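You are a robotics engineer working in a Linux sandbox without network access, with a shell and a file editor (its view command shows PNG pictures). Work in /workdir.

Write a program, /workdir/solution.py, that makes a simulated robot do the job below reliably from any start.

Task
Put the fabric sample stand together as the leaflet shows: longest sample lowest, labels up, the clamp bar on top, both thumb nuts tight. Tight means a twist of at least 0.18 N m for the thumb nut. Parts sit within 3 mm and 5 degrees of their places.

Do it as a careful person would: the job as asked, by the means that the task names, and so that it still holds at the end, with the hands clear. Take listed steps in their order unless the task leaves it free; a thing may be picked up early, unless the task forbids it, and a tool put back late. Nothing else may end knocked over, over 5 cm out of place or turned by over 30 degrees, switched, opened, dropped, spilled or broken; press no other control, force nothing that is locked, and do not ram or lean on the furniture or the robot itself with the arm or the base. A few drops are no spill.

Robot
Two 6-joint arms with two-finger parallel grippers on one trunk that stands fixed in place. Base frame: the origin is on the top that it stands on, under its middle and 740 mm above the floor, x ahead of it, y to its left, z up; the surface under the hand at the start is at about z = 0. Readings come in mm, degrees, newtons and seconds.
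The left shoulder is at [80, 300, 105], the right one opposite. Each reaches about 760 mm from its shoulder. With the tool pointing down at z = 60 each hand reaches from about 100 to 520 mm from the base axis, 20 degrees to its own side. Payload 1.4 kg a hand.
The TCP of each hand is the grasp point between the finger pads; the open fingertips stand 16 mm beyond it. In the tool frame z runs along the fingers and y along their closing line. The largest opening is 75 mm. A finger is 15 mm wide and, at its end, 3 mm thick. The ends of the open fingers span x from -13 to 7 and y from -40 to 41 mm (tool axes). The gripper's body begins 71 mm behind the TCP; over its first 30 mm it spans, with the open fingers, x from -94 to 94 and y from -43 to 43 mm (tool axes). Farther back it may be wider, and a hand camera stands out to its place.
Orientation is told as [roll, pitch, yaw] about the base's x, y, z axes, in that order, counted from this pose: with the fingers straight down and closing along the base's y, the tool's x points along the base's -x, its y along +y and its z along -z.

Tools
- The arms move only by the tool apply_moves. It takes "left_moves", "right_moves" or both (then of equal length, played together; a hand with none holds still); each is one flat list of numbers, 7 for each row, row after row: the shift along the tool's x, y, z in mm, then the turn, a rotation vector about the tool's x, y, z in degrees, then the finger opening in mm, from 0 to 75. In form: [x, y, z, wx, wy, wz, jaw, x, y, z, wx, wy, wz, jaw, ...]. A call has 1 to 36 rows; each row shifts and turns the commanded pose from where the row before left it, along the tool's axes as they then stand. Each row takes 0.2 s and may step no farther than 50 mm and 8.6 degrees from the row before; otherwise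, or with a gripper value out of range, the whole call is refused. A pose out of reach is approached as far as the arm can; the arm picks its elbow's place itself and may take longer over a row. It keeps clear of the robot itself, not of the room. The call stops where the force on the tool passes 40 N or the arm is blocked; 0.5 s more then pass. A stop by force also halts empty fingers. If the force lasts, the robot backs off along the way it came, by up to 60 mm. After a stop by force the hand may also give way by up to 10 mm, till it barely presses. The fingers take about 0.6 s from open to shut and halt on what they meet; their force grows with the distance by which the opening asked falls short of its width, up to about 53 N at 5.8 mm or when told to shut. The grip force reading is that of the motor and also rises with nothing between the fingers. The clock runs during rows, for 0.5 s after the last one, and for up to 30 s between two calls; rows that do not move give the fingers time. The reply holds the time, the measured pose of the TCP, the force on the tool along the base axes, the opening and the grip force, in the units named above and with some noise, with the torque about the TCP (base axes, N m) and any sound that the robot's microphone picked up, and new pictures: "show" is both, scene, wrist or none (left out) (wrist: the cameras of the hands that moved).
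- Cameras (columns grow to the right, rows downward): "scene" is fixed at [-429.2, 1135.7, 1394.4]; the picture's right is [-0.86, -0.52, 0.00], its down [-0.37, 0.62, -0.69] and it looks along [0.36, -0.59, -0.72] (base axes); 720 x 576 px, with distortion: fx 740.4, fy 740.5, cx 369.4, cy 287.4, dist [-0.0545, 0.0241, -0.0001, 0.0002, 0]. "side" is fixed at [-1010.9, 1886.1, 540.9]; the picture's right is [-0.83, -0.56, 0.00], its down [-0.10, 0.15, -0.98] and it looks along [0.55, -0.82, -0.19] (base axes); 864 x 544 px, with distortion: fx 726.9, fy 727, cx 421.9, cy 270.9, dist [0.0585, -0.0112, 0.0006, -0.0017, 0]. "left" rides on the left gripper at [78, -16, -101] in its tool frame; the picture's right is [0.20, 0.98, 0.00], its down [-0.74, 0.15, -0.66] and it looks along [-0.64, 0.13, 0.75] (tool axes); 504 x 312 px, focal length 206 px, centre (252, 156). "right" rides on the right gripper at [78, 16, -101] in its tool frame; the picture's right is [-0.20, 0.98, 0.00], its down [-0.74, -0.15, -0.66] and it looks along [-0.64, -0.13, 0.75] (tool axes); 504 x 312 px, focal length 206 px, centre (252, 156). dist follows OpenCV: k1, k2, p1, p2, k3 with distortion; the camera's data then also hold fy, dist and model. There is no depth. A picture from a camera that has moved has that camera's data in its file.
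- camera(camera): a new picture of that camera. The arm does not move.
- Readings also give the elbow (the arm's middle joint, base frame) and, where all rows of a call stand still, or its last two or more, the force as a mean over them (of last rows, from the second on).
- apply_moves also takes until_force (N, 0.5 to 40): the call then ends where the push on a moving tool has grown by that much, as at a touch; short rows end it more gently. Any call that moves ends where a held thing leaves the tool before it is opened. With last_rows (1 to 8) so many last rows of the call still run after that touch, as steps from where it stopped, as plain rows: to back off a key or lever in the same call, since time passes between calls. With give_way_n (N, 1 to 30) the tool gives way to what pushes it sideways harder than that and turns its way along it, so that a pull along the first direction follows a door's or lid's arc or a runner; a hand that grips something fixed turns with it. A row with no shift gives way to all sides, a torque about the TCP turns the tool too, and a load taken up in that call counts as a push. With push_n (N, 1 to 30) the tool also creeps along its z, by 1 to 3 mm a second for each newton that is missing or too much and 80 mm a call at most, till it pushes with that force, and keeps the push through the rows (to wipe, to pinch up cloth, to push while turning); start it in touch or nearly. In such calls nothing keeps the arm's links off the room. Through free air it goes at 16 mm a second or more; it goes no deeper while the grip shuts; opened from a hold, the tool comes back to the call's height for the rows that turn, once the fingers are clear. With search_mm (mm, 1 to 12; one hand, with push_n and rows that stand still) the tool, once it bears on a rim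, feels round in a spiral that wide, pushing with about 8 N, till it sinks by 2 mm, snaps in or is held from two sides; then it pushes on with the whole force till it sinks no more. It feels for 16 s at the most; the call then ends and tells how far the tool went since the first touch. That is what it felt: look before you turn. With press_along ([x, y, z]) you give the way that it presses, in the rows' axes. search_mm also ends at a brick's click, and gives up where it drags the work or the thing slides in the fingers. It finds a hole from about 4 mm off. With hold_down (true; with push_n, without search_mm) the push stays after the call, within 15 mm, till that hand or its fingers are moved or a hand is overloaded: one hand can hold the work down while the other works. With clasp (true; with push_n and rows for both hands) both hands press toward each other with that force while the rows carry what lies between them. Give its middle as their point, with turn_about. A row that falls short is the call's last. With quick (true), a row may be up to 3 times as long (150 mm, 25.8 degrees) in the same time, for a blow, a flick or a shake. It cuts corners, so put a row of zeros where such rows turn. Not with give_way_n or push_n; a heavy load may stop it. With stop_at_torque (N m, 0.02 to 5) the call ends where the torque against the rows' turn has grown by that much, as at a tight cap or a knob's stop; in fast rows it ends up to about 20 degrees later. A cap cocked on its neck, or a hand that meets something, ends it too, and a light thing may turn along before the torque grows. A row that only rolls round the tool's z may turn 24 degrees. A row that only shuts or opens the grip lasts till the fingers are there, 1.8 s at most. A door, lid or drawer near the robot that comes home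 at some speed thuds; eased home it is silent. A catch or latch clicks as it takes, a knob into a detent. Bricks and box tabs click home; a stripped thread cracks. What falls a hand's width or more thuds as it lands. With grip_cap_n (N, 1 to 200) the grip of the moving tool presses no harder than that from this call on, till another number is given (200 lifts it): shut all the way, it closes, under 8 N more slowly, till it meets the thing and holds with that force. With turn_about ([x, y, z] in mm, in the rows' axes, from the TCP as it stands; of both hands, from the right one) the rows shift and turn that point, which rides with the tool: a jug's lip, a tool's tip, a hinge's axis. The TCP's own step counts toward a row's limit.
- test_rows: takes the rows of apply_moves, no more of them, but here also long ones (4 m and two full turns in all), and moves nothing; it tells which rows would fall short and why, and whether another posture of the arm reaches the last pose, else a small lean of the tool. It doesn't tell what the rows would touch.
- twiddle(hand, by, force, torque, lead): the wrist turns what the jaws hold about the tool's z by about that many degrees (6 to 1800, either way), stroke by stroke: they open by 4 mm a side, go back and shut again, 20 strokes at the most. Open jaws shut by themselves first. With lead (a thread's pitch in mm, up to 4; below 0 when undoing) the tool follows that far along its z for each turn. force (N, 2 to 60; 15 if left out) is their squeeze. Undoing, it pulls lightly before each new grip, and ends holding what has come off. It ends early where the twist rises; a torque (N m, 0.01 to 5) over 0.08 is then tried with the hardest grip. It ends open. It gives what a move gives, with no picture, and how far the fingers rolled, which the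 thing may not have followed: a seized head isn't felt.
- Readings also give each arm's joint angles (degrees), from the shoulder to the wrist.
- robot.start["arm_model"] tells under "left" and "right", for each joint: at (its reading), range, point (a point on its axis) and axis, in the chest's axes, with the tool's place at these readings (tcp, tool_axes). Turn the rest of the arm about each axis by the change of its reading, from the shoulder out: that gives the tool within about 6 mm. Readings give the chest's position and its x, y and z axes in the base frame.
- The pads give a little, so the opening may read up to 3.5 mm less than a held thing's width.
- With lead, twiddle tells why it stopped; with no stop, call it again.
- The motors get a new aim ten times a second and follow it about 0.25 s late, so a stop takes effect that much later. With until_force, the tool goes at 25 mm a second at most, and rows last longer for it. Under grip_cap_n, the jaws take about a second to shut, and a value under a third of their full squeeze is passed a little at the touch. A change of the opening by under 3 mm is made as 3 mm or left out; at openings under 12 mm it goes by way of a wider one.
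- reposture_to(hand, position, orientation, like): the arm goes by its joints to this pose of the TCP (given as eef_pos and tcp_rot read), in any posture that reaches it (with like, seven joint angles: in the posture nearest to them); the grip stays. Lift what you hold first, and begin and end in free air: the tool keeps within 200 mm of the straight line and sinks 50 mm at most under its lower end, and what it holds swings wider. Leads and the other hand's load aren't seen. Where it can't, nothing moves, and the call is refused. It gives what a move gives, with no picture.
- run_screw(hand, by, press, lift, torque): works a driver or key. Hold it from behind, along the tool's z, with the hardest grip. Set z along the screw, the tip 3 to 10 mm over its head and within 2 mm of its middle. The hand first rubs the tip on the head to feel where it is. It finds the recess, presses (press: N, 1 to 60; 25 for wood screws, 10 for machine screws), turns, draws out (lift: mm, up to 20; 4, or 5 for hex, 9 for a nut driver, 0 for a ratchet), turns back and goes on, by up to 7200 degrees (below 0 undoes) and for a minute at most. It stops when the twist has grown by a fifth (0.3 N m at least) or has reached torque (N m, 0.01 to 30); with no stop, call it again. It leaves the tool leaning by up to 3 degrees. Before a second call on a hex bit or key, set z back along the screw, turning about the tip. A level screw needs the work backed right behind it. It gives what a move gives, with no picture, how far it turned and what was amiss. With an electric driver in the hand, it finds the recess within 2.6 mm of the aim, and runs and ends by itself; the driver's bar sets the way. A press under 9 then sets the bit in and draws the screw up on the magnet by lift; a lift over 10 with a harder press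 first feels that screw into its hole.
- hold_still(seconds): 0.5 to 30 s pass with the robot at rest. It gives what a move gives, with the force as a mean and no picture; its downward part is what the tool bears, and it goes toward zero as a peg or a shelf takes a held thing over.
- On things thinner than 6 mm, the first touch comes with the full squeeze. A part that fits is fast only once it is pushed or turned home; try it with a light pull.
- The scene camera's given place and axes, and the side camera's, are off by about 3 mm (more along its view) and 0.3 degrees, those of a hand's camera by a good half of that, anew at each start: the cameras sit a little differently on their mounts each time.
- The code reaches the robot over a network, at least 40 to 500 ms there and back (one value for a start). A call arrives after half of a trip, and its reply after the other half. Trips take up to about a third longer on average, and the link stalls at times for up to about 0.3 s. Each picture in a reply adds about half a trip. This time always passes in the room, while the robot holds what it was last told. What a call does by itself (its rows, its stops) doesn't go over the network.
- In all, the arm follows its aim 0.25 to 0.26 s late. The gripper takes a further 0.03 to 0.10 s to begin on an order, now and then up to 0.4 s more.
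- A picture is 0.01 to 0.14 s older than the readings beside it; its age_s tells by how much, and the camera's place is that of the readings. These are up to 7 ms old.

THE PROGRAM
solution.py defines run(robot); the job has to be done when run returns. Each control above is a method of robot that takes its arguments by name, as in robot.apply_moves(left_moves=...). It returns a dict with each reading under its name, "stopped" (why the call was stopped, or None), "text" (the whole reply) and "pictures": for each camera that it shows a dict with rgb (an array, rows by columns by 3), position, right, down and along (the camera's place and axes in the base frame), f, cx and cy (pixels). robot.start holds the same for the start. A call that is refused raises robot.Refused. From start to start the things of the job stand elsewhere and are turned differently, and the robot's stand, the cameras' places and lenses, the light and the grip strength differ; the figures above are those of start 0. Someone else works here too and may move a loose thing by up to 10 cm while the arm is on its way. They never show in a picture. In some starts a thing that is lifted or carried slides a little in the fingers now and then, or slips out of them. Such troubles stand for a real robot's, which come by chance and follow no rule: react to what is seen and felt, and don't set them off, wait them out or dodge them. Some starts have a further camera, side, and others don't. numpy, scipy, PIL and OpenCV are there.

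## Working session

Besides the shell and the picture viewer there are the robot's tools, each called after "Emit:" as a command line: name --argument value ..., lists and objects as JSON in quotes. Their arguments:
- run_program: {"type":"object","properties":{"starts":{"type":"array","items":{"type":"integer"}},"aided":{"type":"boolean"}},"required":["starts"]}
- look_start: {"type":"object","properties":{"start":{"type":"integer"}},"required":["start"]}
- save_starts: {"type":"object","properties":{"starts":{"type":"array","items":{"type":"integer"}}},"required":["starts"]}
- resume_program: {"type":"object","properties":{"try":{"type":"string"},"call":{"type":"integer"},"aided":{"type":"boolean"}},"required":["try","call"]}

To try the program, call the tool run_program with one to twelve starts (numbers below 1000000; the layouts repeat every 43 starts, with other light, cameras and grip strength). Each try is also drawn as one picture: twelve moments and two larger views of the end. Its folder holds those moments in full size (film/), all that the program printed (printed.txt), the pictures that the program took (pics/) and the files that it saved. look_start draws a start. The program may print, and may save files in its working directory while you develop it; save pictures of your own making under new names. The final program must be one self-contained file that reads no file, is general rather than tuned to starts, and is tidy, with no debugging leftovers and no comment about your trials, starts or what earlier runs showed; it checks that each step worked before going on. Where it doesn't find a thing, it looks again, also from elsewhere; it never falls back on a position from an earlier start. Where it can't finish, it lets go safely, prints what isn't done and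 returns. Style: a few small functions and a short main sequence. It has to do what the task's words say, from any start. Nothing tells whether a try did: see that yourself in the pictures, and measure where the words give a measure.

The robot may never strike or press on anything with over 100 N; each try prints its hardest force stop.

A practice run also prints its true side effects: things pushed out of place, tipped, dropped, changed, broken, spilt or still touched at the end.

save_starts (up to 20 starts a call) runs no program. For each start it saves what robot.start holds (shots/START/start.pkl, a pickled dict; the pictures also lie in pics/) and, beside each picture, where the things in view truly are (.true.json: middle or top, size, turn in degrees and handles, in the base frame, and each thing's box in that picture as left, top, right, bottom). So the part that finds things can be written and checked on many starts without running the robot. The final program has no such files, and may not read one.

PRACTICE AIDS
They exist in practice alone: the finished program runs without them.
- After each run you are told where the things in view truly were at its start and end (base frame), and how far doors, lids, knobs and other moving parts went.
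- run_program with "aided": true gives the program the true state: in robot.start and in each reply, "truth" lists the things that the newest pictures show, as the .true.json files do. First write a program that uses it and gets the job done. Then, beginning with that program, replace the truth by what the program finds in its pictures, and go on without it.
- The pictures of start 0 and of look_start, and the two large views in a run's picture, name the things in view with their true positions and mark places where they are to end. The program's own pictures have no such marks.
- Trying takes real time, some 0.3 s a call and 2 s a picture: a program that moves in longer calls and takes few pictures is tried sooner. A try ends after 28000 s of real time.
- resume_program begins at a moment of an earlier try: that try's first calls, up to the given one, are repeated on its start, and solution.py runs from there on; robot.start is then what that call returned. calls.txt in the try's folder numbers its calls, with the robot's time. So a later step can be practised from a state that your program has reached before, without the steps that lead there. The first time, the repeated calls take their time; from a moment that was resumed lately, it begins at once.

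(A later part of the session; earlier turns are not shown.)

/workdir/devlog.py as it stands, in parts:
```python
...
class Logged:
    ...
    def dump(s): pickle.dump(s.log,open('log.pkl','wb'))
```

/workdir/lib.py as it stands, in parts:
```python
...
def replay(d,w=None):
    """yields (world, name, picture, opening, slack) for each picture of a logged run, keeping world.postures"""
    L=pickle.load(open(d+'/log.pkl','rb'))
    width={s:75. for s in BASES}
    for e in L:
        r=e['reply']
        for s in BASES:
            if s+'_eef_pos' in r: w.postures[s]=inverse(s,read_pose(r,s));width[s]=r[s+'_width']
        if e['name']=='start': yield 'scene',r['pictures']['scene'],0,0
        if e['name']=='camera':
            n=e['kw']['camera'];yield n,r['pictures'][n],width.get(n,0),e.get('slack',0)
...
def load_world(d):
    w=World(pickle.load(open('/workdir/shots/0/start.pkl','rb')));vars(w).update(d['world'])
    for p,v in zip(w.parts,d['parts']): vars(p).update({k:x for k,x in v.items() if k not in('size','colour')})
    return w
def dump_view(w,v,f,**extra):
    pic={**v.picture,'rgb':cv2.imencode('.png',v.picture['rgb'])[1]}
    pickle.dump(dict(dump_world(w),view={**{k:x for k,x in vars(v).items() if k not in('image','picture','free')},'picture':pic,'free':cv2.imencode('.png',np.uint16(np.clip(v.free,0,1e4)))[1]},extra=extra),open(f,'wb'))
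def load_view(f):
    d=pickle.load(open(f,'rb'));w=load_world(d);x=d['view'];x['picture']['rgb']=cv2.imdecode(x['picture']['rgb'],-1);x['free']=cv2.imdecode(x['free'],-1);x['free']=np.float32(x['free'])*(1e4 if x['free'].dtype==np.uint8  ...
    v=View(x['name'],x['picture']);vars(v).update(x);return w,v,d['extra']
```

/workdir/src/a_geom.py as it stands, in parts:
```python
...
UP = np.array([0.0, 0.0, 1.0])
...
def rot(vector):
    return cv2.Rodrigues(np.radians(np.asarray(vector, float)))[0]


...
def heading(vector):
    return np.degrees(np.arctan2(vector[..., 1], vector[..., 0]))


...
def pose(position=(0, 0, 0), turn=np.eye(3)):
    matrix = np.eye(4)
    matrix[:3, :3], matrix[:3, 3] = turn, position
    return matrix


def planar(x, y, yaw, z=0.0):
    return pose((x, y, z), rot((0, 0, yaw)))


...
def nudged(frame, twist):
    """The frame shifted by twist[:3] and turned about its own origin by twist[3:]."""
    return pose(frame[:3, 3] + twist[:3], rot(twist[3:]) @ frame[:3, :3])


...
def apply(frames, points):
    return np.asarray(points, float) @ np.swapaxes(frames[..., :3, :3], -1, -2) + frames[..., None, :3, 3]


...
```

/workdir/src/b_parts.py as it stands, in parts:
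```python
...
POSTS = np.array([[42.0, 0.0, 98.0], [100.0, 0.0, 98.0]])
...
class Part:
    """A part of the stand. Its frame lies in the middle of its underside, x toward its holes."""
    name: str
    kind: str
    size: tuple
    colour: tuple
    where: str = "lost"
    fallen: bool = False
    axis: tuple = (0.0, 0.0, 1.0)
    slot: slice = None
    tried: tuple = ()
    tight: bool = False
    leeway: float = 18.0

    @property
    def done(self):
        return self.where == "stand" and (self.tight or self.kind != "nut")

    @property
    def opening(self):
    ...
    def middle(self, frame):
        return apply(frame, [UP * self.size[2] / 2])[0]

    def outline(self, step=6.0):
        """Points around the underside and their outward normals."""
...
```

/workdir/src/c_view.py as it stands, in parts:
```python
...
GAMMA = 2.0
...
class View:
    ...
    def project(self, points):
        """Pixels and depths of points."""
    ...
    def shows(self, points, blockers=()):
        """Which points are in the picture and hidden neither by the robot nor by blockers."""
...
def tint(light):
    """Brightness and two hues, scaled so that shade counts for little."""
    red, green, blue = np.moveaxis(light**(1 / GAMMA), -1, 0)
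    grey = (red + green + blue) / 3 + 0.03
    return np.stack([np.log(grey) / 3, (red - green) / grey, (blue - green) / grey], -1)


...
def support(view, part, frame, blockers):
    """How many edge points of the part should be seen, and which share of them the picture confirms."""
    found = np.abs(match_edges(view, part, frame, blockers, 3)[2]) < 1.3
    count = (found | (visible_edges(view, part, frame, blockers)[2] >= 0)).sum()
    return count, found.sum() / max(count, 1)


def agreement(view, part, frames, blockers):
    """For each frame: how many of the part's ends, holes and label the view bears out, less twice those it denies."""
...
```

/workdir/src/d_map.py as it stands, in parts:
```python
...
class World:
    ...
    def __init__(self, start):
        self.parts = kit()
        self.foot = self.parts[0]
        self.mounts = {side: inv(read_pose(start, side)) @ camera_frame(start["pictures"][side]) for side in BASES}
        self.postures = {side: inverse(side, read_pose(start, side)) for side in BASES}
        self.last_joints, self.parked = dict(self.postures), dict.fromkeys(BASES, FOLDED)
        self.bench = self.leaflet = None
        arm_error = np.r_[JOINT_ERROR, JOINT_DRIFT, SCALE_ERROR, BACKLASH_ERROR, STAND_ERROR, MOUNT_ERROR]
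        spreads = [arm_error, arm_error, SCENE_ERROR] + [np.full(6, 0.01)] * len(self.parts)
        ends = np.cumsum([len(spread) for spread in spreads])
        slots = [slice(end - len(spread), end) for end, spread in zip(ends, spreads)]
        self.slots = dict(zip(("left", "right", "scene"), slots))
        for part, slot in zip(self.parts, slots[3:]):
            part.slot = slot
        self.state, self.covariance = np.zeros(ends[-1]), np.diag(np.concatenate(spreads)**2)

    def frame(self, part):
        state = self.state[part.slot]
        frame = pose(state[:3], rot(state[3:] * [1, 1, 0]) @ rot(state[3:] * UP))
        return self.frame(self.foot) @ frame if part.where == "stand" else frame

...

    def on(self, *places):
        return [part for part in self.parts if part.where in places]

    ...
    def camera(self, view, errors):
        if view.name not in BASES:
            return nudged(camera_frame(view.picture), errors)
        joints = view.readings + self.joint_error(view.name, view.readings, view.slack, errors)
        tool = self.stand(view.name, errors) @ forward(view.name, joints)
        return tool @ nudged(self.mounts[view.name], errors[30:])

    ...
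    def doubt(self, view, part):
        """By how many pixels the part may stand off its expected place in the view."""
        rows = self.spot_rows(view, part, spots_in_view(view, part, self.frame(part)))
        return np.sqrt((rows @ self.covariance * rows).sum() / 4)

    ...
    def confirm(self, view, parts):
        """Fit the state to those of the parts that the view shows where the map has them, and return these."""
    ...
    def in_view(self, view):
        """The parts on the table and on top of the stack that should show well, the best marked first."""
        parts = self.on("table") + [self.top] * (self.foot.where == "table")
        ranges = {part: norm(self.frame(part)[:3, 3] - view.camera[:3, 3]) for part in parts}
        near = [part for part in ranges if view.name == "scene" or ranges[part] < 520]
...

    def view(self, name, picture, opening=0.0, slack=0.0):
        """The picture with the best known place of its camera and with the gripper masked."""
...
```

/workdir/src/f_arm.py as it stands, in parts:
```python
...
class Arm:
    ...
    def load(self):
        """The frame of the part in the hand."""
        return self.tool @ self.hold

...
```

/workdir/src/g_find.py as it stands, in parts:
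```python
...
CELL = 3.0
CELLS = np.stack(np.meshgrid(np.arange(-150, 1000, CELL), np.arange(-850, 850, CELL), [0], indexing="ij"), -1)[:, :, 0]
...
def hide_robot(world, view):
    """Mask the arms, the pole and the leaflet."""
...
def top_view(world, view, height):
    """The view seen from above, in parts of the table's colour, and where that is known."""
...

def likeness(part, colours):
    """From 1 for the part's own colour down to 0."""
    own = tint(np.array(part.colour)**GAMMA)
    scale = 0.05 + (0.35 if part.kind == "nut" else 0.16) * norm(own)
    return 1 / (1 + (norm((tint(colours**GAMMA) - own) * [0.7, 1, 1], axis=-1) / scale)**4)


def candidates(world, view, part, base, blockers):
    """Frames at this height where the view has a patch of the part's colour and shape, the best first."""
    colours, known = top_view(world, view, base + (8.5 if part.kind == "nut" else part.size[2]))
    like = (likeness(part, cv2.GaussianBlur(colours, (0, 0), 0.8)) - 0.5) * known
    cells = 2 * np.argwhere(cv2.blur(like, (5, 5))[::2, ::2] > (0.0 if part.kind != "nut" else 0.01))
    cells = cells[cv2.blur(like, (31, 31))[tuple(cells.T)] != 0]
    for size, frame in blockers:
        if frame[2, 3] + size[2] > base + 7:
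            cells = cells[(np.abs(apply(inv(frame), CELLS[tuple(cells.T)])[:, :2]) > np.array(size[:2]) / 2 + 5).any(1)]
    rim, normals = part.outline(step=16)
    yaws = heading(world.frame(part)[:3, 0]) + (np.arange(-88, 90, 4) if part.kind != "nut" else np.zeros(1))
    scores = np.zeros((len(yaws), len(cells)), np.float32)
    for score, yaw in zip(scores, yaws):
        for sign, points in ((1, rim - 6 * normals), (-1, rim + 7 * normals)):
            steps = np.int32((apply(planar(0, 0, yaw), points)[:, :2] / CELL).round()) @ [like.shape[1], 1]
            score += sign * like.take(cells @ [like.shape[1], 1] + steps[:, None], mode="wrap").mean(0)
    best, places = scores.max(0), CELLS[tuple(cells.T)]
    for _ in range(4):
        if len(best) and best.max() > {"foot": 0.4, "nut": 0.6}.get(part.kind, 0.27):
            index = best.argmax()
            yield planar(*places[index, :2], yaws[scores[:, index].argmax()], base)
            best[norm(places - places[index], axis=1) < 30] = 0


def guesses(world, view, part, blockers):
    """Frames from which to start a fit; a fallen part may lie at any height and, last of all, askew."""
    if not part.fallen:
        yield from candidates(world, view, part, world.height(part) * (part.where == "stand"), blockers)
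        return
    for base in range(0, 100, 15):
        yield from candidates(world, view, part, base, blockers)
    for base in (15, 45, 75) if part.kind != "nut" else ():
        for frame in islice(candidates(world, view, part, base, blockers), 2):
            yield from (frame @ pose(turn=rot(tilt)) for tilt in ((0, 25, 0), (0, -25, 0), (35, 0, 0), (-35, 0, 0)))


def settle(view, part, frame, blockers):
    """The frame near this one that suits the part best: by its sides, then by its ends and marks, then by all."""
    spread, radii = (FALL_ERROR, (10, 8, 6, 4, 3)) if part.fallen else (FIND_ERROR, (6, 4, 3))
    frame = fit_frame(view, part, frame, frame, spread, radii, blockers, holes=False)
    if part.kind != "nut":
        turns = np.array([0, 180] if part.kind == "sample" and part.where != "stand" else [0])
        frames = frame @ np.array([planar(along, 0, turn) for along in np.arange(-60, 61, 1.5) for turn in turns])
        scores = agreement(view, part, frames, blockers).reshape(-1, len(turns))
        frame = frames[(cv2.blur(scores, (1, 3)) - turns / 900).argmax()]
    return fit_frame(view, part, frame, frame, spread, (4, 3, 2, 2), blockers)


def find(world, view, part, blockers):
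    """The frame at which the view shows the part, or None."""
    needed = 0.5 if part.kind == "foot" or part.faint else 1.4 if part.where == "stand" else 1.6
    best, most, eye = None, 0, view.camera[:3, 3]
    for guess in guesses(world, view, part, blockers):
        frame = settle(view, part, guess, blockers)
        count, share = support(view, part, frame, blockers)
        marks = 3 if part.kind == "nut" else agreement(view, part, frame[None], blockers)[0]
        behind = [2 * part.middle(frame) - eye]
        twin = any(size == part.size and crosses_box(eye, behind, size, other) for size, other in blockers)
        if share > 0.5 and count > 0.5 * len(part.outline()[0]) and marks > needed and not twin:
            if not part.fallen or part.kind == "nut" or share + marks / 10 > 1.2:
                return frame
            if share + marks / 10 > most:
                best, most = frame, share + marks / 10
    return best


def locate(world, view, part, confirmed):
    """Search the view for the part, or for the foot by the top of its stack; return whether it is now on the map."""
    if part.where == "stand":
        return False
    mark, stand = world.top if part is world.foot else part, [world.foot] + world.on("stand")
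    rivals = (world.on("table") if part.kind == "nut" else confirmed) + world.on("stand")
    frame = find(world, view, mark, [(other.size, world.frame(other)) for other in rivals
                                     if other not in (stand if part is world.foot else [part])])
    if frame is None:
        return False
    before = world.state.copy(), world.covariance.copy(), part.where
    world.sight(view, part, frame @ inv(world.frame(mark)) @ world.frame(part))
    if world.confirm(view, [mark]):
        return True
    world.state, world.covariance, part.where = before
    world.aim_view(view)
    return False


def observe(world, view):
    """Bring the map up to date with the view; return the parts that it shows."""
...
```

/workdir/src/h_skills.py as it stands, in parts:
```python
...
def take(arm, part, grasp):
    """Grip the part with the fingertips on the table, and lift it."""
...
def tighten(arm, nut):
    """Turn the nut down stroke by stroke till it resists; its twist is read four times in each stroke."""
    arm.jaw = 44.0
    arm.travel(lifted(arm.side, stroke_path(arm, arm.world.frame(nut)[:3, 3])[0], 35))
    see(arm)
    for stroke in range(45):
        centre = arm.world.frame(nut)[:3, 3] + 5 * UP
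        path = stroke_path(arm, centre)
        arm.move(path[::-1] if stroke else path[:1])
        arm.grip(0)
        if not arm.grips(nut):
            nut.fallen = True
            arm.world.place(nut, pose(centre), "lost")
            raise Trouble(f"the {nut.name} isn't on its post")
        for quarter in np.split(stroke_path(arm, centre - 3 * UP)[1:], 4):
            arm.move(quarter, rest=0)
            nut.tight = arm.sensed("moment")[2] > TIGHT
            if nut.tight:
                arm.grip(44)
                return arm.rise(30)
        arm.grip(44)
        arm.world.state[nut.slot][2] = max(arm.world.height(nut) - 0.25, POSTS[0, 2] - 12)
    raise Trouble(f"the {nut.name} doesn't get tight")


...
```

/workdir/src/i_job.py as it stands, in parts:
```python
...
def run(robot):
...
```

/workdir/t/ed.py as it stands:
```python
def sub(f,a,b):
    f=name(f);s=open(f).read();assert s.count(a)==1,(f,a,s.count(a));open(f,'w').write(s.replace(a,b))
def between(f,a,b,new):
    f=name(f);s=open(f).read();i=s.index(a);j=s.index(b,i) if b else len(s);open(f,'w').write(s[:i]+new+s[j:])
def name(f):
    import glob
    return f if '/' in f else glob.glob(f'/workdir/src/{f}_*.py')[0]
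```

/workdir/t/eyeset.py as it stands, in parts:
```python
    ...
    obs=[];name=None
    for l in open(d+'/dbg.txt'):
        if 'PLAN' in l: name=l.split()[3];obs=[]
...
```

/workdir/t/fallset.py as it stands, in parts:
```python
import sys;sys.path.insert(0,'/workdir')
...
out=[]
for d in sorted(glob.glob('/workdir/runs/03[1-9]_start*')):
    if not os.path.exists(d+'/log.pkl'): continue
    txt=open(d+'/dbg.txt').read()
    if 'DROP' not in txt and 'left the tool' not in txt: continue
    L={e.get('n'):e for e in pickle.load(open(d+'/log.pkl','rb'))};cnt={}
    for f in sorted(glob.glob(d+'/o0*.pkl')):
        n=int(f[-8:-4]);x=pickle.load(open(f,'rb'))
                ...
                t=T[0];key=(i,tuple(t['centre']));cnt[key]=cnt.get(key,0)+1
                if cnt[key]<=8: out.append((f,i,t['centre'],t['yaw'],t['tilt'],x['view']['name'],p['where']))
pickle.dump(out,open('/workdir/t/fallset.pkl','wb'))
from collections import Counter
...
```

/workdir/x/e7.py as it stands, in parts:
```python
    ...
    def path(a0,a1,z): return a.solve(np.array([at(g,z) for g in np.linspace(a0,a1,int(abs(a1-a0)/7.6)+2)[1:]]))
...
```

```bash
cd /workdir; export OMP_NUM_THREADS=1 OPENBLAS_NUM_THREADS=1; time python3 t/fallset.py; python3 t/steepview.py
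```

```text
('034_start346', 1, (370.0, -10.0, 24.0), -76.0, 0) 4
('034_start349', 1, (399.0, 162.0, 24.0), 91.0, 180) 4
('034_start349', 3, (381.0, 188.0, 17.0), -84.0, 22) 3
('034_start349', 5, (404.0, 136.0, 77.0), -89.0, 67) 8
('034_start349', 5, (404.0, 137.0, 77.0), -89.0, 70) 1
('034_start352', 5, (400.0, 19.0, 98.0), -90.0, 31) 5
('034_start352', 6, (179.0, -69.0, 15.0), 154.0, 12) 4
('034_start352', 7, (403.0, -218.0, 10.0), -115.0, 7) 4
('034_start354', 2, (249.0, -16.0, 22.0), 62.0, 14) 4
('034_start358', 2, (318.0, -198.0, 32.0), -59.0, 0) 4
('034_start358', 3, (382.0, -179.0, 88.0), -91.0, 28) 4
('034_start361', 1, (362.0, -181.0, 24.0), -90.0, 0) 3
('034_start361', 2, (249.0, -229.0, 24.0), -106.0, 23) 4
('034_start361', 8, (434.0, -172.0, 98.0), 90.0, 50) 6
('034_start361', 8, (434.0, -171.0, 97.0), 90.0, 47) 2
('034_start361', 8, (437.0, -97.0, 14.0), -82.0, 170) 5
('034_start361', 8, (437.0, -89.0, 5.0), -90.0, 180) 8
('034_start365', 1, (316.0, -33.0, 82.0), -92.0, 28) 3
('034_start365', 1, (315.0, -35.0, 78.0), -78.0, 26) 1
('034_start365', 1, (315.0, -36.0, 78.0), -77.0, 26) 3
('034_start365', 1, (314.0, -40.0, 82.0), -59.0, 54) 1
('034_start365', 1, (314.0, -41.0, 82.0), -54.0, 60) 8
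('034_start365', 1, (315.0, -40.0, 83.0), -54.0, 61) 1
('034_start365', 1, (315.0, -40.0, 83.0), -53.0, 62) 7
('034_start365', 1, (316.0, -38.0, 78.0), -74.0, 27) 7
('034_start365', 1, (316.0, -37.0, 76.0), -80.0, 25) 1
('034_start365', 1, (316.0, -41.0, 78.0), -75.0, 22) 7
('034_start369', 2, (371.0, -24.0, 85.0), -87.0, 27) 4
('034_start369', 4, (393.0, -31.0, 48.0), -89.0, 0) 8
('034_start373', 2, (323.0, 168.0, 32.0), -89.0, 0) 1
('034_start378', 4, (446.0, -183.0, 16.0), -43.0, 27) 8
('034_start380', 1, (365.0, 19.0, 78.0), -89.0, 25) 4
('034_start380', 5, (413.0, 55.0, 44.0), -90.0, 61) 8
('034_start381', 4, (394.0, 20.0, 77.0), -90.0, 9) 4
('035_start388', 1, (323.0, -241.0, 8.0), -85.0, 9) 4
('035_start388', 2, (373.0, -25.0, 86.0), -109.0, 49) 8
('035_start388', 2, (374.0, -23.0, 86.0), -128.0, 68) 5
('035_start388', 2, (378.0, -23.0, 53.0), 91.0, 90) 8
('035_start392', 1, (360.0, 55.0, 19.0), -90.0, 17) 5
('035_start401', 2, (377.0, -160.0, 43.0), -90.0, 57) 8
('035_start405', 4, (404.0, -136.0, 94.0), -52.0, 30) 4
('035_start409', 1, (365.0, -202.0, 42.0), -90.0, 51) 8
('035_start409', 1, (372.0, -200.0, 24.0), -108.0, 0) 4
('035_start409', 1, (375.0, -198.0, 24.0), -111.0, 0) 6
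('035_start409', 1, (375.0, -199.0, 24.0), -110.0, 0) 8
('035_start413', 1, (358.0, -219.0, 24.0), -90.0, 0) 4
('035_start413', 2, (381.0, -160.0, 43.0), -90.0, 57) 8
('035_start413', 2, (389.0, -118.0, 16.0), 90.0, 149) 4
('035_start421', 1, (482.0, -245.0, 12.0), -44.0, 0) 6
('035_start421', 4, (349.0, -83.0, 17.0), -31.0, 16) 4
('035_start421', 5, (320.0, -35.0, 13.0), -51.0, 21) 4
('035_start421', 8, (432.0, -98.0, 98.0), -45.0, 50) 8
('035_start424', 2, (370.0, 26.0, 84.0), -91.0, 27) 4
('035_start425', 8, (435.0, -83.0, 97.0), -95.0, 14) 4
('035_start427', 4, (428.0, -80.0, 44.0), -45.0, 60) 8
('038_start492', 1, (363.0, 20.0, 78.0), -90.0, 10) 3
('038_start492', 1, (363.0, 20.0, 76.0), -88.0, 16) 1
('038_start492', 1, (363.0, 20.0, 77.0), -89.0, 13) 4
('038_start492', 1, (376.0, 41.0, 24.0), -70.0, 0) 4
('038_start492', 8, (85.0, -80.0, 5.0), -96.0, 180) 4
('038_start495', 2, (375.0, -181.0, 82.0), -88.0, 26) 4
513 115
30
real	0m18.926s
user	0m5.073s
sys	0m11.996s
```

View /workdir/v/m.png

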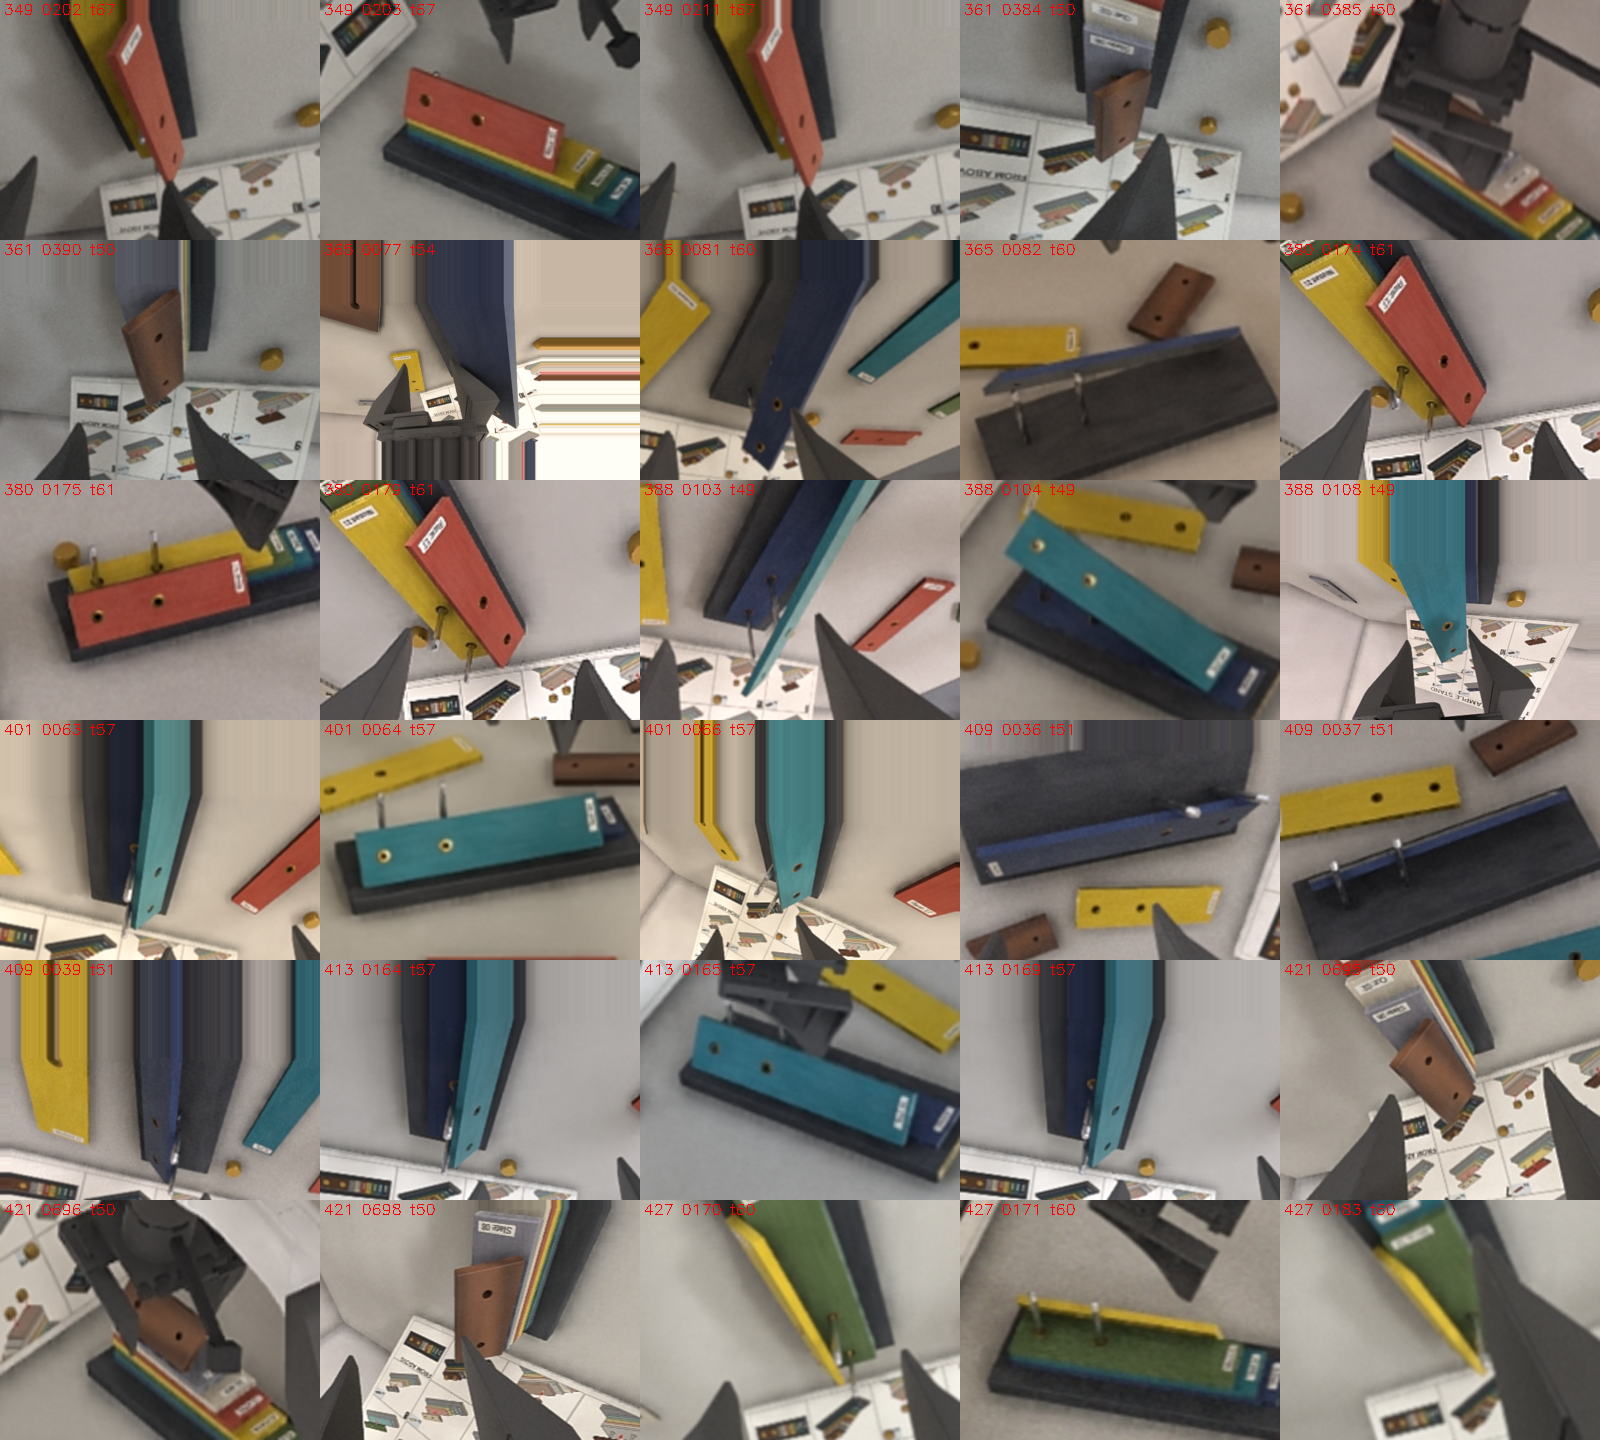

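```bash
cd /workdir; export OMP_NUM_THREADS=1 OPENBLAS_NUM_THREADS=1; cat > /tmp/e.py <<'EOF'
import sys;sys.path.insert(0,'/workdir/t')
from ed import *
between('d','    def frame(self, part):','    def on(self, *places):','''    def local(self, part):
        """The part's frame in the foot's if it is on the stand, else in the robot's."""
        return nudged(part.origin, self.state[part.slot])

    def frame(self, part):
        return self.local(self.foot) @ self.local(part) if part.where == "stand" else self.local(part)

    def height(self, part):
        return self.local(part)[2, 3]

    def place(self, part, frame, where="table", spread=15.0):
        """Forget what was known of the part's place and start afresh; only a fallen part may lie raised or askew."""
        if where == "stand":
            frame, part.fallen = inv(self.frame(self.foot)) @ frame, False
        level = planar(*frame[:2, 3], heading(frame[:3, 0]), frame[2, 3] * (where == "stand"))
        part.where, part.origin = where, frame if part.fallen else level
        self.state[part.slot] = self.covariance[part.slot] = self.covariance[:, part.slot] = 0
        loose = [20, 8, 8] if part.fallen else [0.01] * 3
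        self.covariance[part.slot, part.slot] = np.diag([spread, spread, *loose, min(spread / 2, 10)])**2

''')
sub('d','            part.slot = slot\n','            part.slot, part.origin = slot, pose()\n')
sub('b','    slot: slice = None\n','    slot: slice = None\n    origin: np.ndarray = None\n')
sub('g','before = world.state.copy(), world.covariance.copy(), part.where','before = world.state.copy(), world.covariance.copy(), part.where, part.origin')
sub('g','    world.state, world.covariance, part.where = before','    world.state, world.covariance, part.where, part.origin = before')
sub('h','arm.world.state[nut.slot][2] = max(arm.world.height(nut) - 0.25, POSTS[0, 2] - 12)','arm.world.state[nut.slot][2] -= min(0.25, arm.world.height(nut) - POSTS[0, 2] + 12)')
sub('/workdir/lib.py',"""if k not in('size','colour')})
    return w""","""if k not in('size','colour')})
    for p,v in zip(w.parts,d['parts']):
        if 'origin' not in v:
            s=w.state[p.slot];p.origin=pose(s[:3],rot(s[3:]*[1,1,0])@rot(s[3:]*UP));w.state[p.slot]=0
    return w""")
EOF
python3 /tmp/e.py; sed -i 's/if cnt\[key\]<=8/if cnt[key]<=(24 if 40<t["tilt"]<100 else 8)/' t/fallset.py; python3 t/fallset.py | tail -1
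cat > t/steep.py <<'EOF'
import sys;sys.path.insert(0,'/workdir')
from lib import *
S=pickle.load(open('/workdir/t/fallset.pkl','rb'));half=int(sys.argv[1]);lo,hi=map(float,sys.argv[2:4]);most=int(sys.argv[4])
cnt={};last=None;line=''
keys=list(dict.fromkeys((f[14:26],i,tuple(np.round(np.array(c)/8))) for f,i,c,yaw,tilt,cam,where in S if lo<=tilt<=hi))
for j,(f,i,c,yaw,tilt,cam,where) in enumerate(S):
    key=(f[14:26],i,tuple(np.round(np.array(c)/8)))
    if key not in keys or keys.index(key)%2!=half or not lo<=tilt<=hi: continue
    cnt[key]=cnt.get(key,0)+1
    if cnt[key]>most: continue
    w,v,_=load_view(f);p=w.parts[i];hide_robot(w,v);t0=time.time()
    if key!=last: print(line);line=f'{f[14:26]} {p.name[:4]} {c} y{yaw} t{tilt}:';last=key
    F=find(w,v,p,[(o.size,w.frame(o)) for o in w.on('stand')]);dt=time.time()-t0
    tag=f'{f[-7:-4]}{cam[0]}'
    if F is None: line+=f' {tag}-' if v.shows(np.array([c],float))[0] else ' .';continue
    m=p.middle(F);px=norm(np.diff(v.project(np.array([m,c],float))[0],axis=0))*v.project(m)[1]/v.picture['f']
    tl=np.degrees(np.arccos(F[2,2]))
    line+=' %s[%.0f %.0f t%.0f s%.2f m%.1f]%s'%(tag,px,norm(m-c),tl,support(v,p,F,[])[1],agreement(v,p,F[None],[])[0],'BAD' if px>9 or abs(tl-tilt)>10 else '')
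print(line)
EOF
time (python3 t/steep.py 0 40 100 14 > /tmp/s0.txt & python3 t/steep.py 1 40 100 14 > /tmp/s1.txt; wait); cat /tmp/s0.txt /tmp/s1.txt
```

```text
665 115

034_start349 red  [404.0, 136.0, 77.0] y-89.0 t67: 202l- 203s[6 47 t45 s0.50 m1.0]BAD . . 211l[18 22 t3 s0.51 m2.9]BAD 212s[3 18 t15 s0.76 m1.7]BAD 214l- 216l- 220l- 221s[6 47 t44 s0.50 m1.1]BAD 225r- 227r- 234l- 235s[6 51 t44 s0.49 m1.1]BAD
034_start361 clam [434.0, -171.0, 97.0] y90.0 t47: 401r[2 21 t39 s0.84 m2.0] 403r-
034_start380 red  [413.0, 55.0, 44.0] y-90.0 t61: 174l[2 13 t64 s0.97 m4.9] 175s[9 16 t3 s0.73 m4.9]BAD 179l[2 13 t64 s0.96 m5.0] 180s[5 5 t14 s0.51 m5.0]BAD 184l[2 11 t64 s0.99 m5.0] 185s[8 17 t3 s0.69 m5.0]BAD 189l[2 12 t64 s0.99 m4.9] 190s[9 15 t3 s0.66 m4.9]BAD 194l[2 12 t64 s1.00 m5.0] 195s[5 6 t14 s0.51 m5.0]BAD 199l[1 13 t64 s0.97 m5.0] 200s[9 14 t3 s0.66 m5.0]BAD 204l[1 13 t64 s0.96 m5.0] 205s[9 15 t3 s0.73 m5.0]BAD
035_start388 teal [378.0, -23.0, 53.0] y91.0 t90: 198r- 202r- 203s- . . . 213s- 215r- 216s- . 219s- 223l[3 26 t10 s0.88 m2.5]BAD 224s- 228r-
035_start409 navy [365.0, -202.0, 42.0] y-90.0 t51: 036r- 037s- 039r- 040s- 042r[2 11 t49 s0.85 m3.6] 043s- 047r- 048s- 050r- 051s- 053r[4 33 t20 s0.53 m3.0]BAD 054s- 056r[2 14 t49 s0.88 m3.6] 057s-
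035_start421 clam [432.0, -98.0, 98.0] y-45.0 t50: 695r[2 5 t44 s0.69 m3.2] . 698r[2 5 t20 s0.78 m2.0]BAD 700r- 704r[1 2 t48 s0.63 m3.8] . 707r[18 23 t25 s0.56 m-2.0]BAD 709r-

034_start361 clam [434.0, -172.0, 98.0] y90.0 t50: 384r- . . 388s[1 13 t36 s0.83 m3.2]BAD 390r- 392r[0 1 t51 s0.77 m3.9]
034_start365 navy [314.0, -40.0, 82.0] y-59.0 t54: 077r- 081r[10 24 t23 s0.70 m2.8]BAD 082s- 084r[6 7 t29 s0.81 m2.0]BAD 085s- . 088s- 090r[18 38 t39 s0.63 m2.0]BAD 091s- 093r- 094s- 098l- 099s- 101l-
035_start388 teal [373.0, -25.0, 86.0] y-109.0 t49: 103r- 104s[2 17 t28 s0.85 m4.3]BAD . 108r- 112r- 113s[3 6 t29 s0.83 m4.4]BAD 117l- 119l- 125r- 126s[2 6 t29 s0.84 m4.4]BAD . 130r- 134r- 135s[2 6 t29 s0.83 m4.4]BAD
035_start401 teal [377.0, -160.0, 43.0] y-90.0 t57: 063r- 064s[1 15 t45 s0.93 m4.5]BAD 066r[4 4 t57 s0.98 m2.9] . . 080r- 081s[1 17 t46 s0.91 m4.3]BAD . 085r[6 8 t35 s0.81 m1.7]BAD 091l[5 5 t56 s1.00 m2.9] 099r- 100s[0 15 t46 s0.93 m4.5]BAD . .
035_start413 teal [381.0, -160.0, 43.0] y-90.0 t57: 164r- 165s[1 2 t54 s0.97 m4.9] 169r- 170s[1 2 t55 s0.97 m4.9] 174r- 175s[1 2 t55 s0.97 m4.9] 179r- 180s[1 2 t55 s0.96 m4.9] 184r- 185s[1 2 t54 s0.96 m4.9] 189r- 190s[1 2 t55 s0.98 m4.9] 194r- 195s[1 1 t55 s0.95 m4.9]
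035_start427 yell [428.0, -80.0, 44.0] y-45.0 t60: 170r- 171s- . 174s- . 179s- 183r- 184s- . 187s- . 190s- 192r- 193s-
real	5m45.742s
user	10m34.654s
sys	0m42.766s
```

```bash
cd /workdir; export OMP_NUM_THREADS=1 OPENBLAS_NUM_THREADS=1; cat > /tmp/p.py <<'EOF'
import sys;sys.path.insert(0,'/workdir')
from lib import *
import cProfile,pstats
w,v,_=load_view('runs/035_start388/o0104.pkl');p=w.parts[2];hide_robot(w,v)
cProfile.run("find(w,v,p,[(o.size,w.frame(o)) for o in w.on('stand')])",'/tmp/prof')
pstats.Stats('/tmp/prof').sort_stats('cumtime').print_stats(16)
EOF
python3 /tmp/p.py | cut -c1-150 | tail -24
```

```text
         271523 function calls in 4.019 seconds

   Ordered by: cumulative time
   List reduced from 222 to 16 due to restriction <16>

   ncalls  tottime  percall  cumtime  percall filename:lineno(function)
        1    0.000    0.000    4.019    4.019 {built-in method builtins.exec}
        1    0.000    0.000    4.019    4.019 <string>:1(<module>)
        1    0.002    0.002    4.019    4.019 /workdir/src/g_find.py:102(find)
       13    0.009    0.001    2.424    0.186 /workdir/src/g_find.py:90(settle)
       26    0.008    0.000    2.150    0.083 /workdir/src/d_map.py:200(fit_frame)
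      117    0.005    0.000    2.091    0.018 /workdir/src/c_view.py:170(measure)
       14    0.002    0.000    1.399    0.100 /workdir/src/g_find.py:78(guesses)
       17    0.194    0.011    1.398    0.082 /workdir/src/g_find.py:54(candidates)
       52    0.066    0.001    1.175    0.023 /workdir/src/c_view.py:148(match_holes)
      130    0.084    0.001    0.976    0.008 /workdir/src/c_view.py:115(match_edges)
      433    0.033    0.000    0.836    0.002 /workdir/src/c_view.py:58(shows)
      176    0.747    0.004    0.747    0.004 {filter2D}
        4    0.081    0.020    0.594    0.148 /workdir/src/g_find.py:20(top_view)
     1177    0.446    0.000    0.519    0.000 /workdir/src/c_view.py:26(project)
      156    0.011    0.000    0.417    0.003 /workdir/src/c_view.py:92(face_tint)
     5530    0.395    0.000    0.395    0.000 {method 'reduce' of 'numpy.ufunc' objects}
```

```bash
cd /workdir; export OMP_NUM_THREADS=1 OPENBLAS_NUM_THREADS=1; cat > /tmp/e.py <<'EOF'
import sys;sys.path.insert(0,'/workdir/t')
from ed import *
between('g','def likeness(part, colours):','    cells = 2 * np.argwhere','''def likeness(world, view, part, height):
    """For each cell of the view from above: 0.5 for the part's own colour, down to -0.5."""
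    colours, known = top_view(world, view, height)
    own, seen = tint(np.array(part.colour)**GAMMA), tint(cv2.GaussianBlur(colours, (0, 0), 0.8)**GAMMA)
    scale = 0.05 + (0.35 if part.kind == "nut" else 0.16) * norm(own)
    return (1 / (1 + (norm((seen - own) * [0.7, 1, 1], axis=-1) / scale)**4) - 0.5) * known


def candidates(world, view, part, base, blockers):
    """Frames at this height where the view has a patch of the part's colour and shape, the best first."""
    like = likeness(world, view, part, base + (8.5 if part.kind == "nut" else part.size[2]))
''')
between('g','def guesses(world','def settle(','''def askew(world, view, part, starts):
    """Frames near the starts, tilted in any way, in which the part covers a patch of its own colour."""
    like, eye, (rim, normals) = likeness(world, view, part, 50), view.camera[:3, 3], part.outline(step=16)
    ring, dice = np.r_[rim - 4 * normals, rim + 9 * normals] + UP * part.size[2], np.random.default_rng(0)
    for start, roll in product(starts, (0, -50, 50)):
        frame = start @ pose(turn=rot((roll, 0, 0)))
        for shrink in 0.8**np.arange(10):
            twists = dice.normal(size=(300, 6)) * [20, 20, 20, 12, 10, 10] * shrink
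            frames = frame @ np.array([pose(twist[:3], rot(twist[3:])) for twist in twists])
            rays = apply(frames, ring) - eye
            cells = (eye + rays * (50 - eye[2]) / np.minimum(rays[..., 2:], -1) - CELLS[0, 0])[..., :2] / CELL
            inside, outside = np.split(like.take(np.int32(cells.round()) @ [like.shape[1], 1], mode="wrap"), 2, 1)
            scores = (inside - outside).mean(1)
            frame = frames[scores.argmax()]
        if scores.max() > 0.27 and frame[:3, 2] @ (eye - frame[:3, 3]) > 0:
            yield frame


def guesses(world, view, part, blockers):
    """Frames from which to start a fit; a fallen part may lie at any height and askew."""
    if not part.fallen:
        yield from candidates(world, view, part, world.height(part) * (part.where == "stand"), blockers)
        return
    for base in range(0, 100, 15):
        yield from candidates(world, view, part, base, blockers)
    if part.kind != "nut":
        last = world.frame(part)
        starts = [planar(*last[:2, 3], heading(last[:3, 0]), 55), *islice(candidates(world, view, part, 45, blockers), 2)]
        yield from askew(world, view, part, starts)


''')
sub('g','share + marks / 10 > 1.2','min(share, marks / 3) > 0.9')
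EOF
python3 /tmp/e.py
time (python3 t/steep.py 0 40 100 10 > /tmp/s0.txt & python3 t/steep.py 1 40 100 10 > /tmp/s1.txt; wait); cat /tmp/s0.txt /tmp/s1.txt
```

```text
034_start349 red  [404.0, 136.0, 77.0] y-89.0 t67: 202l- 203s[1 3 t67 s0.88 m5.0] . . 211l[18 22 t3 s0.51 m2.9]BAD 212s[1 7 t67 s0.88 m5.0] 214l- 216l- 220l- 221s[1 3 t67 s0.88 m5.0]
034_start361 clam [434.0, -171.0, 97.0] y90.0 t47: 401r- 403r-
034_start380 red  [413.0, 55.0, 44.0] y-90.0 t61: 174l[1 1 t61 s0.92 m4.9] 175s[5 18 t27 s0.96 m1.8]BAD 179l[1 1 t61 s0.88 m5.0] 180s[6 13 t26 s0.92 m1.8]BAD 184l[2 7 t62 s0.91 m5.0] 185s[8 17 t3 s0.69 m5.0]BAD 189l[1 1 t61 s0.91 m5.0] 190s[5 10 t25 s0.93 m1.9]BAD 194l[1 5 t59 s0.91 m5.0] 195s[5 20 t27 s0.93 m2.1]BAD
035_start388 teal [378.0, -23.0, 53.0] y91.0 t90: 198r- 202r- 203s[9 46 t50 s0.50 m-0.4]BAD . . . 213s- 215r- 216s- .
035_start409 navy [365.0, -202.0, 42.0] y-90.0 t51: 036r- 037s- 039r- 040s[25 48 t24 s0.69 m1.6]BAD 042r[2 7 t50 s0.94 m3.6] 043s- 047r[21 20 t34 s0.52 m3.6]BAD 048s- 050r- 051s[5 8 t47 s0.85 m1.9]
035_start421 clam [432.0, -98.0, 98.0] y-45.0 t50: 695r- . 698r[2 5 t20 s0.78 m2.0]BAD 700r- 704r- . 707r[4 7 t32 s0.82 m1.7]BAD 709r-

034_start361 clam [434.0, -172.0, 98.0] y90.0 t50: 384r- . 387r[73 67 t52 s0.58 m2.2]BAD 388s[2 5 t23 s0.76 m1.9]BAD 390r- 392r-
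034_start365 navy [314.0, -40.0, 82.0] y-59.0 t54: 077r- 081r- 082s- 084r- 085s- . 088s- 090r- 091s- 093r-
035_start388 teal [373.0, -25.0, 86.0] y-109.0 t49: 103r- 104s[3 5 t29 s0.83 m4.4]BAD . 108r- 112r- 113s[3 6 t29 s0.83 m4.4]BAD 117l- 119l- 125r- 126s[2 6 t29 s0.84 m4.4]BAD
035_start401 teal [377.0, -160.0, 43.0] y-90.0 t57: 063r- 064s[1 15 t45 s0.93 m4.5]BAD 066r[4 4 t57 s0.98 m2.9] . . 080r[2 5 t56 s1.00 m2.9] 081s[1 17 t46 s0.91 m4.3]BAD . 085r- 091l[3 8 t22 s0.87 m1.9]BAD
035_start413 teal [381.0, -160.0, 43.0] y-90.0 t57: 164r- 165s[1 18 t58 s0.89 m4.9] 169r- 170s[1 7 t57 s0.88 m4.9] 174r- 175s[1 29 t59 s0.91 m4.9] 179r- 180s[1 9 t57 s0.88 m4.9] 184r- 185s[1 7 t57 s0.87 m4.9]
035_start427 yell [428.0, -80.0, 44.0] y-45.0 t60: 170r- 171s[37 45 t20 s0.80 m-3.0]BAD . 174s- . 179s[40 43 t21 s0.69 m-2.2]BAD 183r- 184s[40 47 t22 s0.81 m-2.3]BAD . 187s[37 46 t20 s0.85 m-3.0]BAD
real	4m39.254s
user	8m23.550s
sys	0m22.446s
```

```bash
cd /workdir; export OMP_NUM_THREADS=1 OPENBLAS_NUM_THREADS=1; cat > t/mvset.py <<'EOF'
import sys;sys.path.insert(0,'/workdir')
from lib import *
# groups of views of one resting state of a fallen flat, with the views' final camera poses
out={}
for d in sorted(glob.glob('/workdir/runs/03[1-9]_start*')+glob.glob('/workdir/runs/04*_start*')):
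    if not os.path.exists(d+'/log.pkl'): continue
    txt=open(d+'/dbg.txt').read()
    if 'DROP' not in txt and 'left the tool' not in txt: continue
    L={e.get('n'):e for e in pickle.load(open(d+'/log.pkl','rb'))};last={}
    for f in sorted(glob.glob(d+'/o0*.pkl')):
        n=int(f[-8:-4]);x=pickle.load(open(f,'rb'))
        for i,p in enumerate(x['parts']):
            if p.get('fallen') and p['kind']!='nut' and p['where']!='hand':
                T=[t for t in L[n]['reply'].get('truth',[]) if t['size'][1]==p['size'][0]]
                if not T: continue
                t=T[0];k=last.get(i)
                if k is None or norm(np.subtract(k[2],t['centre']))>2.5 or abs(k[4]-t['tilt'])>3: k=last[i]=(d[14:],i,tuple(t['centre']),t['yaw'],t['tilt'],n)
                out.setdefault(k,[]).append((f,x['view']['name']))
G=[]
for k,fs in out.items():
    wr=[f for f,c in fs if c!='scene'];sc=[f for f,c in fs if c=='scene']
    if len(wr)<2: continue
    keep=[];eyes=[]
    for f in wr[:14]+sc[:2]:
        w,v,_=load_view(f);p=w.parts[k[1]];hide_robot(w,v)
        if v.name!='scene' and (len(eyes)>=5 or any(norm(e-v.camera[:3,3])<50 for e in eyes)): continue
        observe(w,v) if False else w.confirm(v,[q for q in w.in_view(v) if q is not p and w.doubt(v,q)<12] or [w.top])
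        if v.name!='scene': eyes.append(v.camera[:3,3])
        keep.append((f,v.camera))
    G.append((k,keep));print(k,''.join(f[-7:-4]+' ' for f,_ in keep))
pickle.dump(G,open('/workdir/t/mvset.pkl','wb'))
EOF
time python3 t/mvset.py | awk '{print}' | wc -l; python3 - <<'EOF'
import pickle
for k,keep in pickle.load(open('/workdir/t/mvset.pkl','rb')):
    if k[4]>12 or k[1] in (6,7): print(k,len(keep))
EOF
```

```text
106
('033_start302', 7, (368.0, 79.0, 4.0), -98.0, 0, 243) 4
('034_start349', 1, (399.0, 162.0, 24.0), 91.0, 180, 38) 4
('034_start349', 3, (381.0, 188.0, 17.0), -84.0, 22, 124) 3
('034_start349', 5, (404.0, 136.0, 77.0), -89.0, 67, 202) 7
('034_start352', 5, (400.0, 19.0, 98.0), -90.0, 31, 187) 4
('034_start352', 6, (179.0, -69.0, 15.0), 154.0, 12, 232) 4
('034_start352', 7, (403.0, -218.0, 10.0), -115.0, 7, 273) 4
('034_start354', 2, (249.0, -16.0, 22.0), 62.0, 14, 69) 4
('034_start358', 3, (382.0, -179.0, 88.0), -91.0, 28, 113) 3
('034_start358', 7, (292.0, -450.0, 4.0), 154.0, 0, 239) 4
('034_start361', 2, (249.0, -229.0, 24.0), -106.0, 23, 146) 4
('034_start361', 6, (316.0, -374.0, 4.0), 170.0, 0, 319) 4
('034_start361', 8, (434.0, -172.0, 98.0), 90.0, 50, 384) 6
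('034_start361', 8, (437.0, -97.0, 14.0), -82.0, 170, 412) 5
('034_start361', 8, (437.0, -89.0, 5.0), -90.0, 180, 433) 7
('034_start365', 1, (316.0, -33.0, 82.0), -92.0, 28, 63) 3
('034_start365', 1, (315.0, -35.0, 78.0), -78.0, 26, 68) 4
('034_start365', 1, (314.0, -41.0, 82.0), -54.0, 60, 81) 7
('034_start365', 1, (316.0, -38.0, 78.0), -74.0, 27, 692) 6
('034_start365', 1, (316.0, -41.0, 78.0), -75.0, 22, 711) 6
('034_start369', 2, (371.0, -24.0, 85.0), -87.0, 27, 62) 4
('034_start369', 6, (445.0, -202.0, 4.0), -103.0, 0, 254) 4
('034_start373', 6, (363.0, 257.0, 4.0), -90.0, 0, 191) 3
('034_start378', 4, (446.0, -183.0, 16.0), -43.0, 27, 173) 5
('034_start380', 1, (365.0, 19.0, 78.0), -89.0, 25, 42) 4
('034_start380', 5, (413.0, 55.0, 44.0), -90.0, 61, 174) 3
('035_start388', 2, (373.0, -25.0, 86.0), -109.0, 49, 103) 6
('035_start388', 2, (374.0, -23.0, 86.0), -128.0, 68, 185) 5
('035_start388', 2, (378.0, -23.0, 53.0), 91.0, 90, 198) 7
('035_start392', 1, (360.0, 55.0, 19.0), -90.0, 17, 39) 4
('035_start392', 7, (424.0, 210.0, 4.0), -89.0, 0, 274) 4
('035_start401', 2, (377.0, -160.0, 43.0), -90.0, 57, 63) 7
('035_start405', 4, (404.0, -136.0, 94.0), -52.0, 30, 152) 4
('035_start405', 7, (353.0, -551.0, 4.0), -19.0, 0, 274) 4
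('035_start409', 1, (365.0, -202.0, 42.0), -90.0, 51, 36) 7
('035_start409', 6, (417.0, -341.0, 4.0), -131.0, 0, 351) 4
('035_start413', 2, (381.0, -160.0, 43.0), -90.0, 57, 164) 4
('035_start413', 2, (389.0, -118.0, 16.0), 90.0, 149, 243) 3
('035_start413', 6, (485.0, -488.0, 4.0), -73.0, 0, 389) 4
('035_start413', 7, (420.0, -278.0, 4.0), -90.0, 0, 427) 4
('035_start421', 4, (349.0, -83.0, 17.0), -31.0, 16, 522) 4
('035_start421', 5, (320.0, -35.0, 13.0), -51.0, 21, 559) 4
('035_start421', 8, (432.0, -98.0, 98.0), -45.0, 50, 695) 5
('035_start424', 2, (370.0, 26.0, 84.0), -91.0, 27, 62) 4
('035_start425', 7, (160.0, -416.0, 4.0), -164.0, 0, 298) 4
('035_start425', 8, (435.0, -83.0, 97.0), -95.0, 14, 368) 4
('035_start427', 4, (428.0, -80.0, 44.0), -45.0, 60, 170) 7
('035_start467', 6, (141.0, -24.0, 4.0), 170.0, 0, 182) 4
('035_start467', 7, (304.0, 123.0, 4.0), -96.0, 0, 255) 4
('038_start487', 6, (488.0, -621.0, 4.0), -139.0, 0, 196) 4
('038_start492', 1, (363.0, 20.0, 76.0), -88.0, 16, 47) 4
('038_start492', 7, (421.0, 132.0, 4.0), -89.0, 0, 303) 4
('038_start492', 8, (85.0, -80.0, 5.0), -96.0, 180, 349) 4
('038_start495', 2, (375.0, -181.0, 82.0), -88.0, 26, 80) 4
('038_start495', 7, (263.0, -592.0, 4.0), -117.0, 0, 263) 4
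real	6m18.214s
user	5m58.085s
sys	0m17.980s
```

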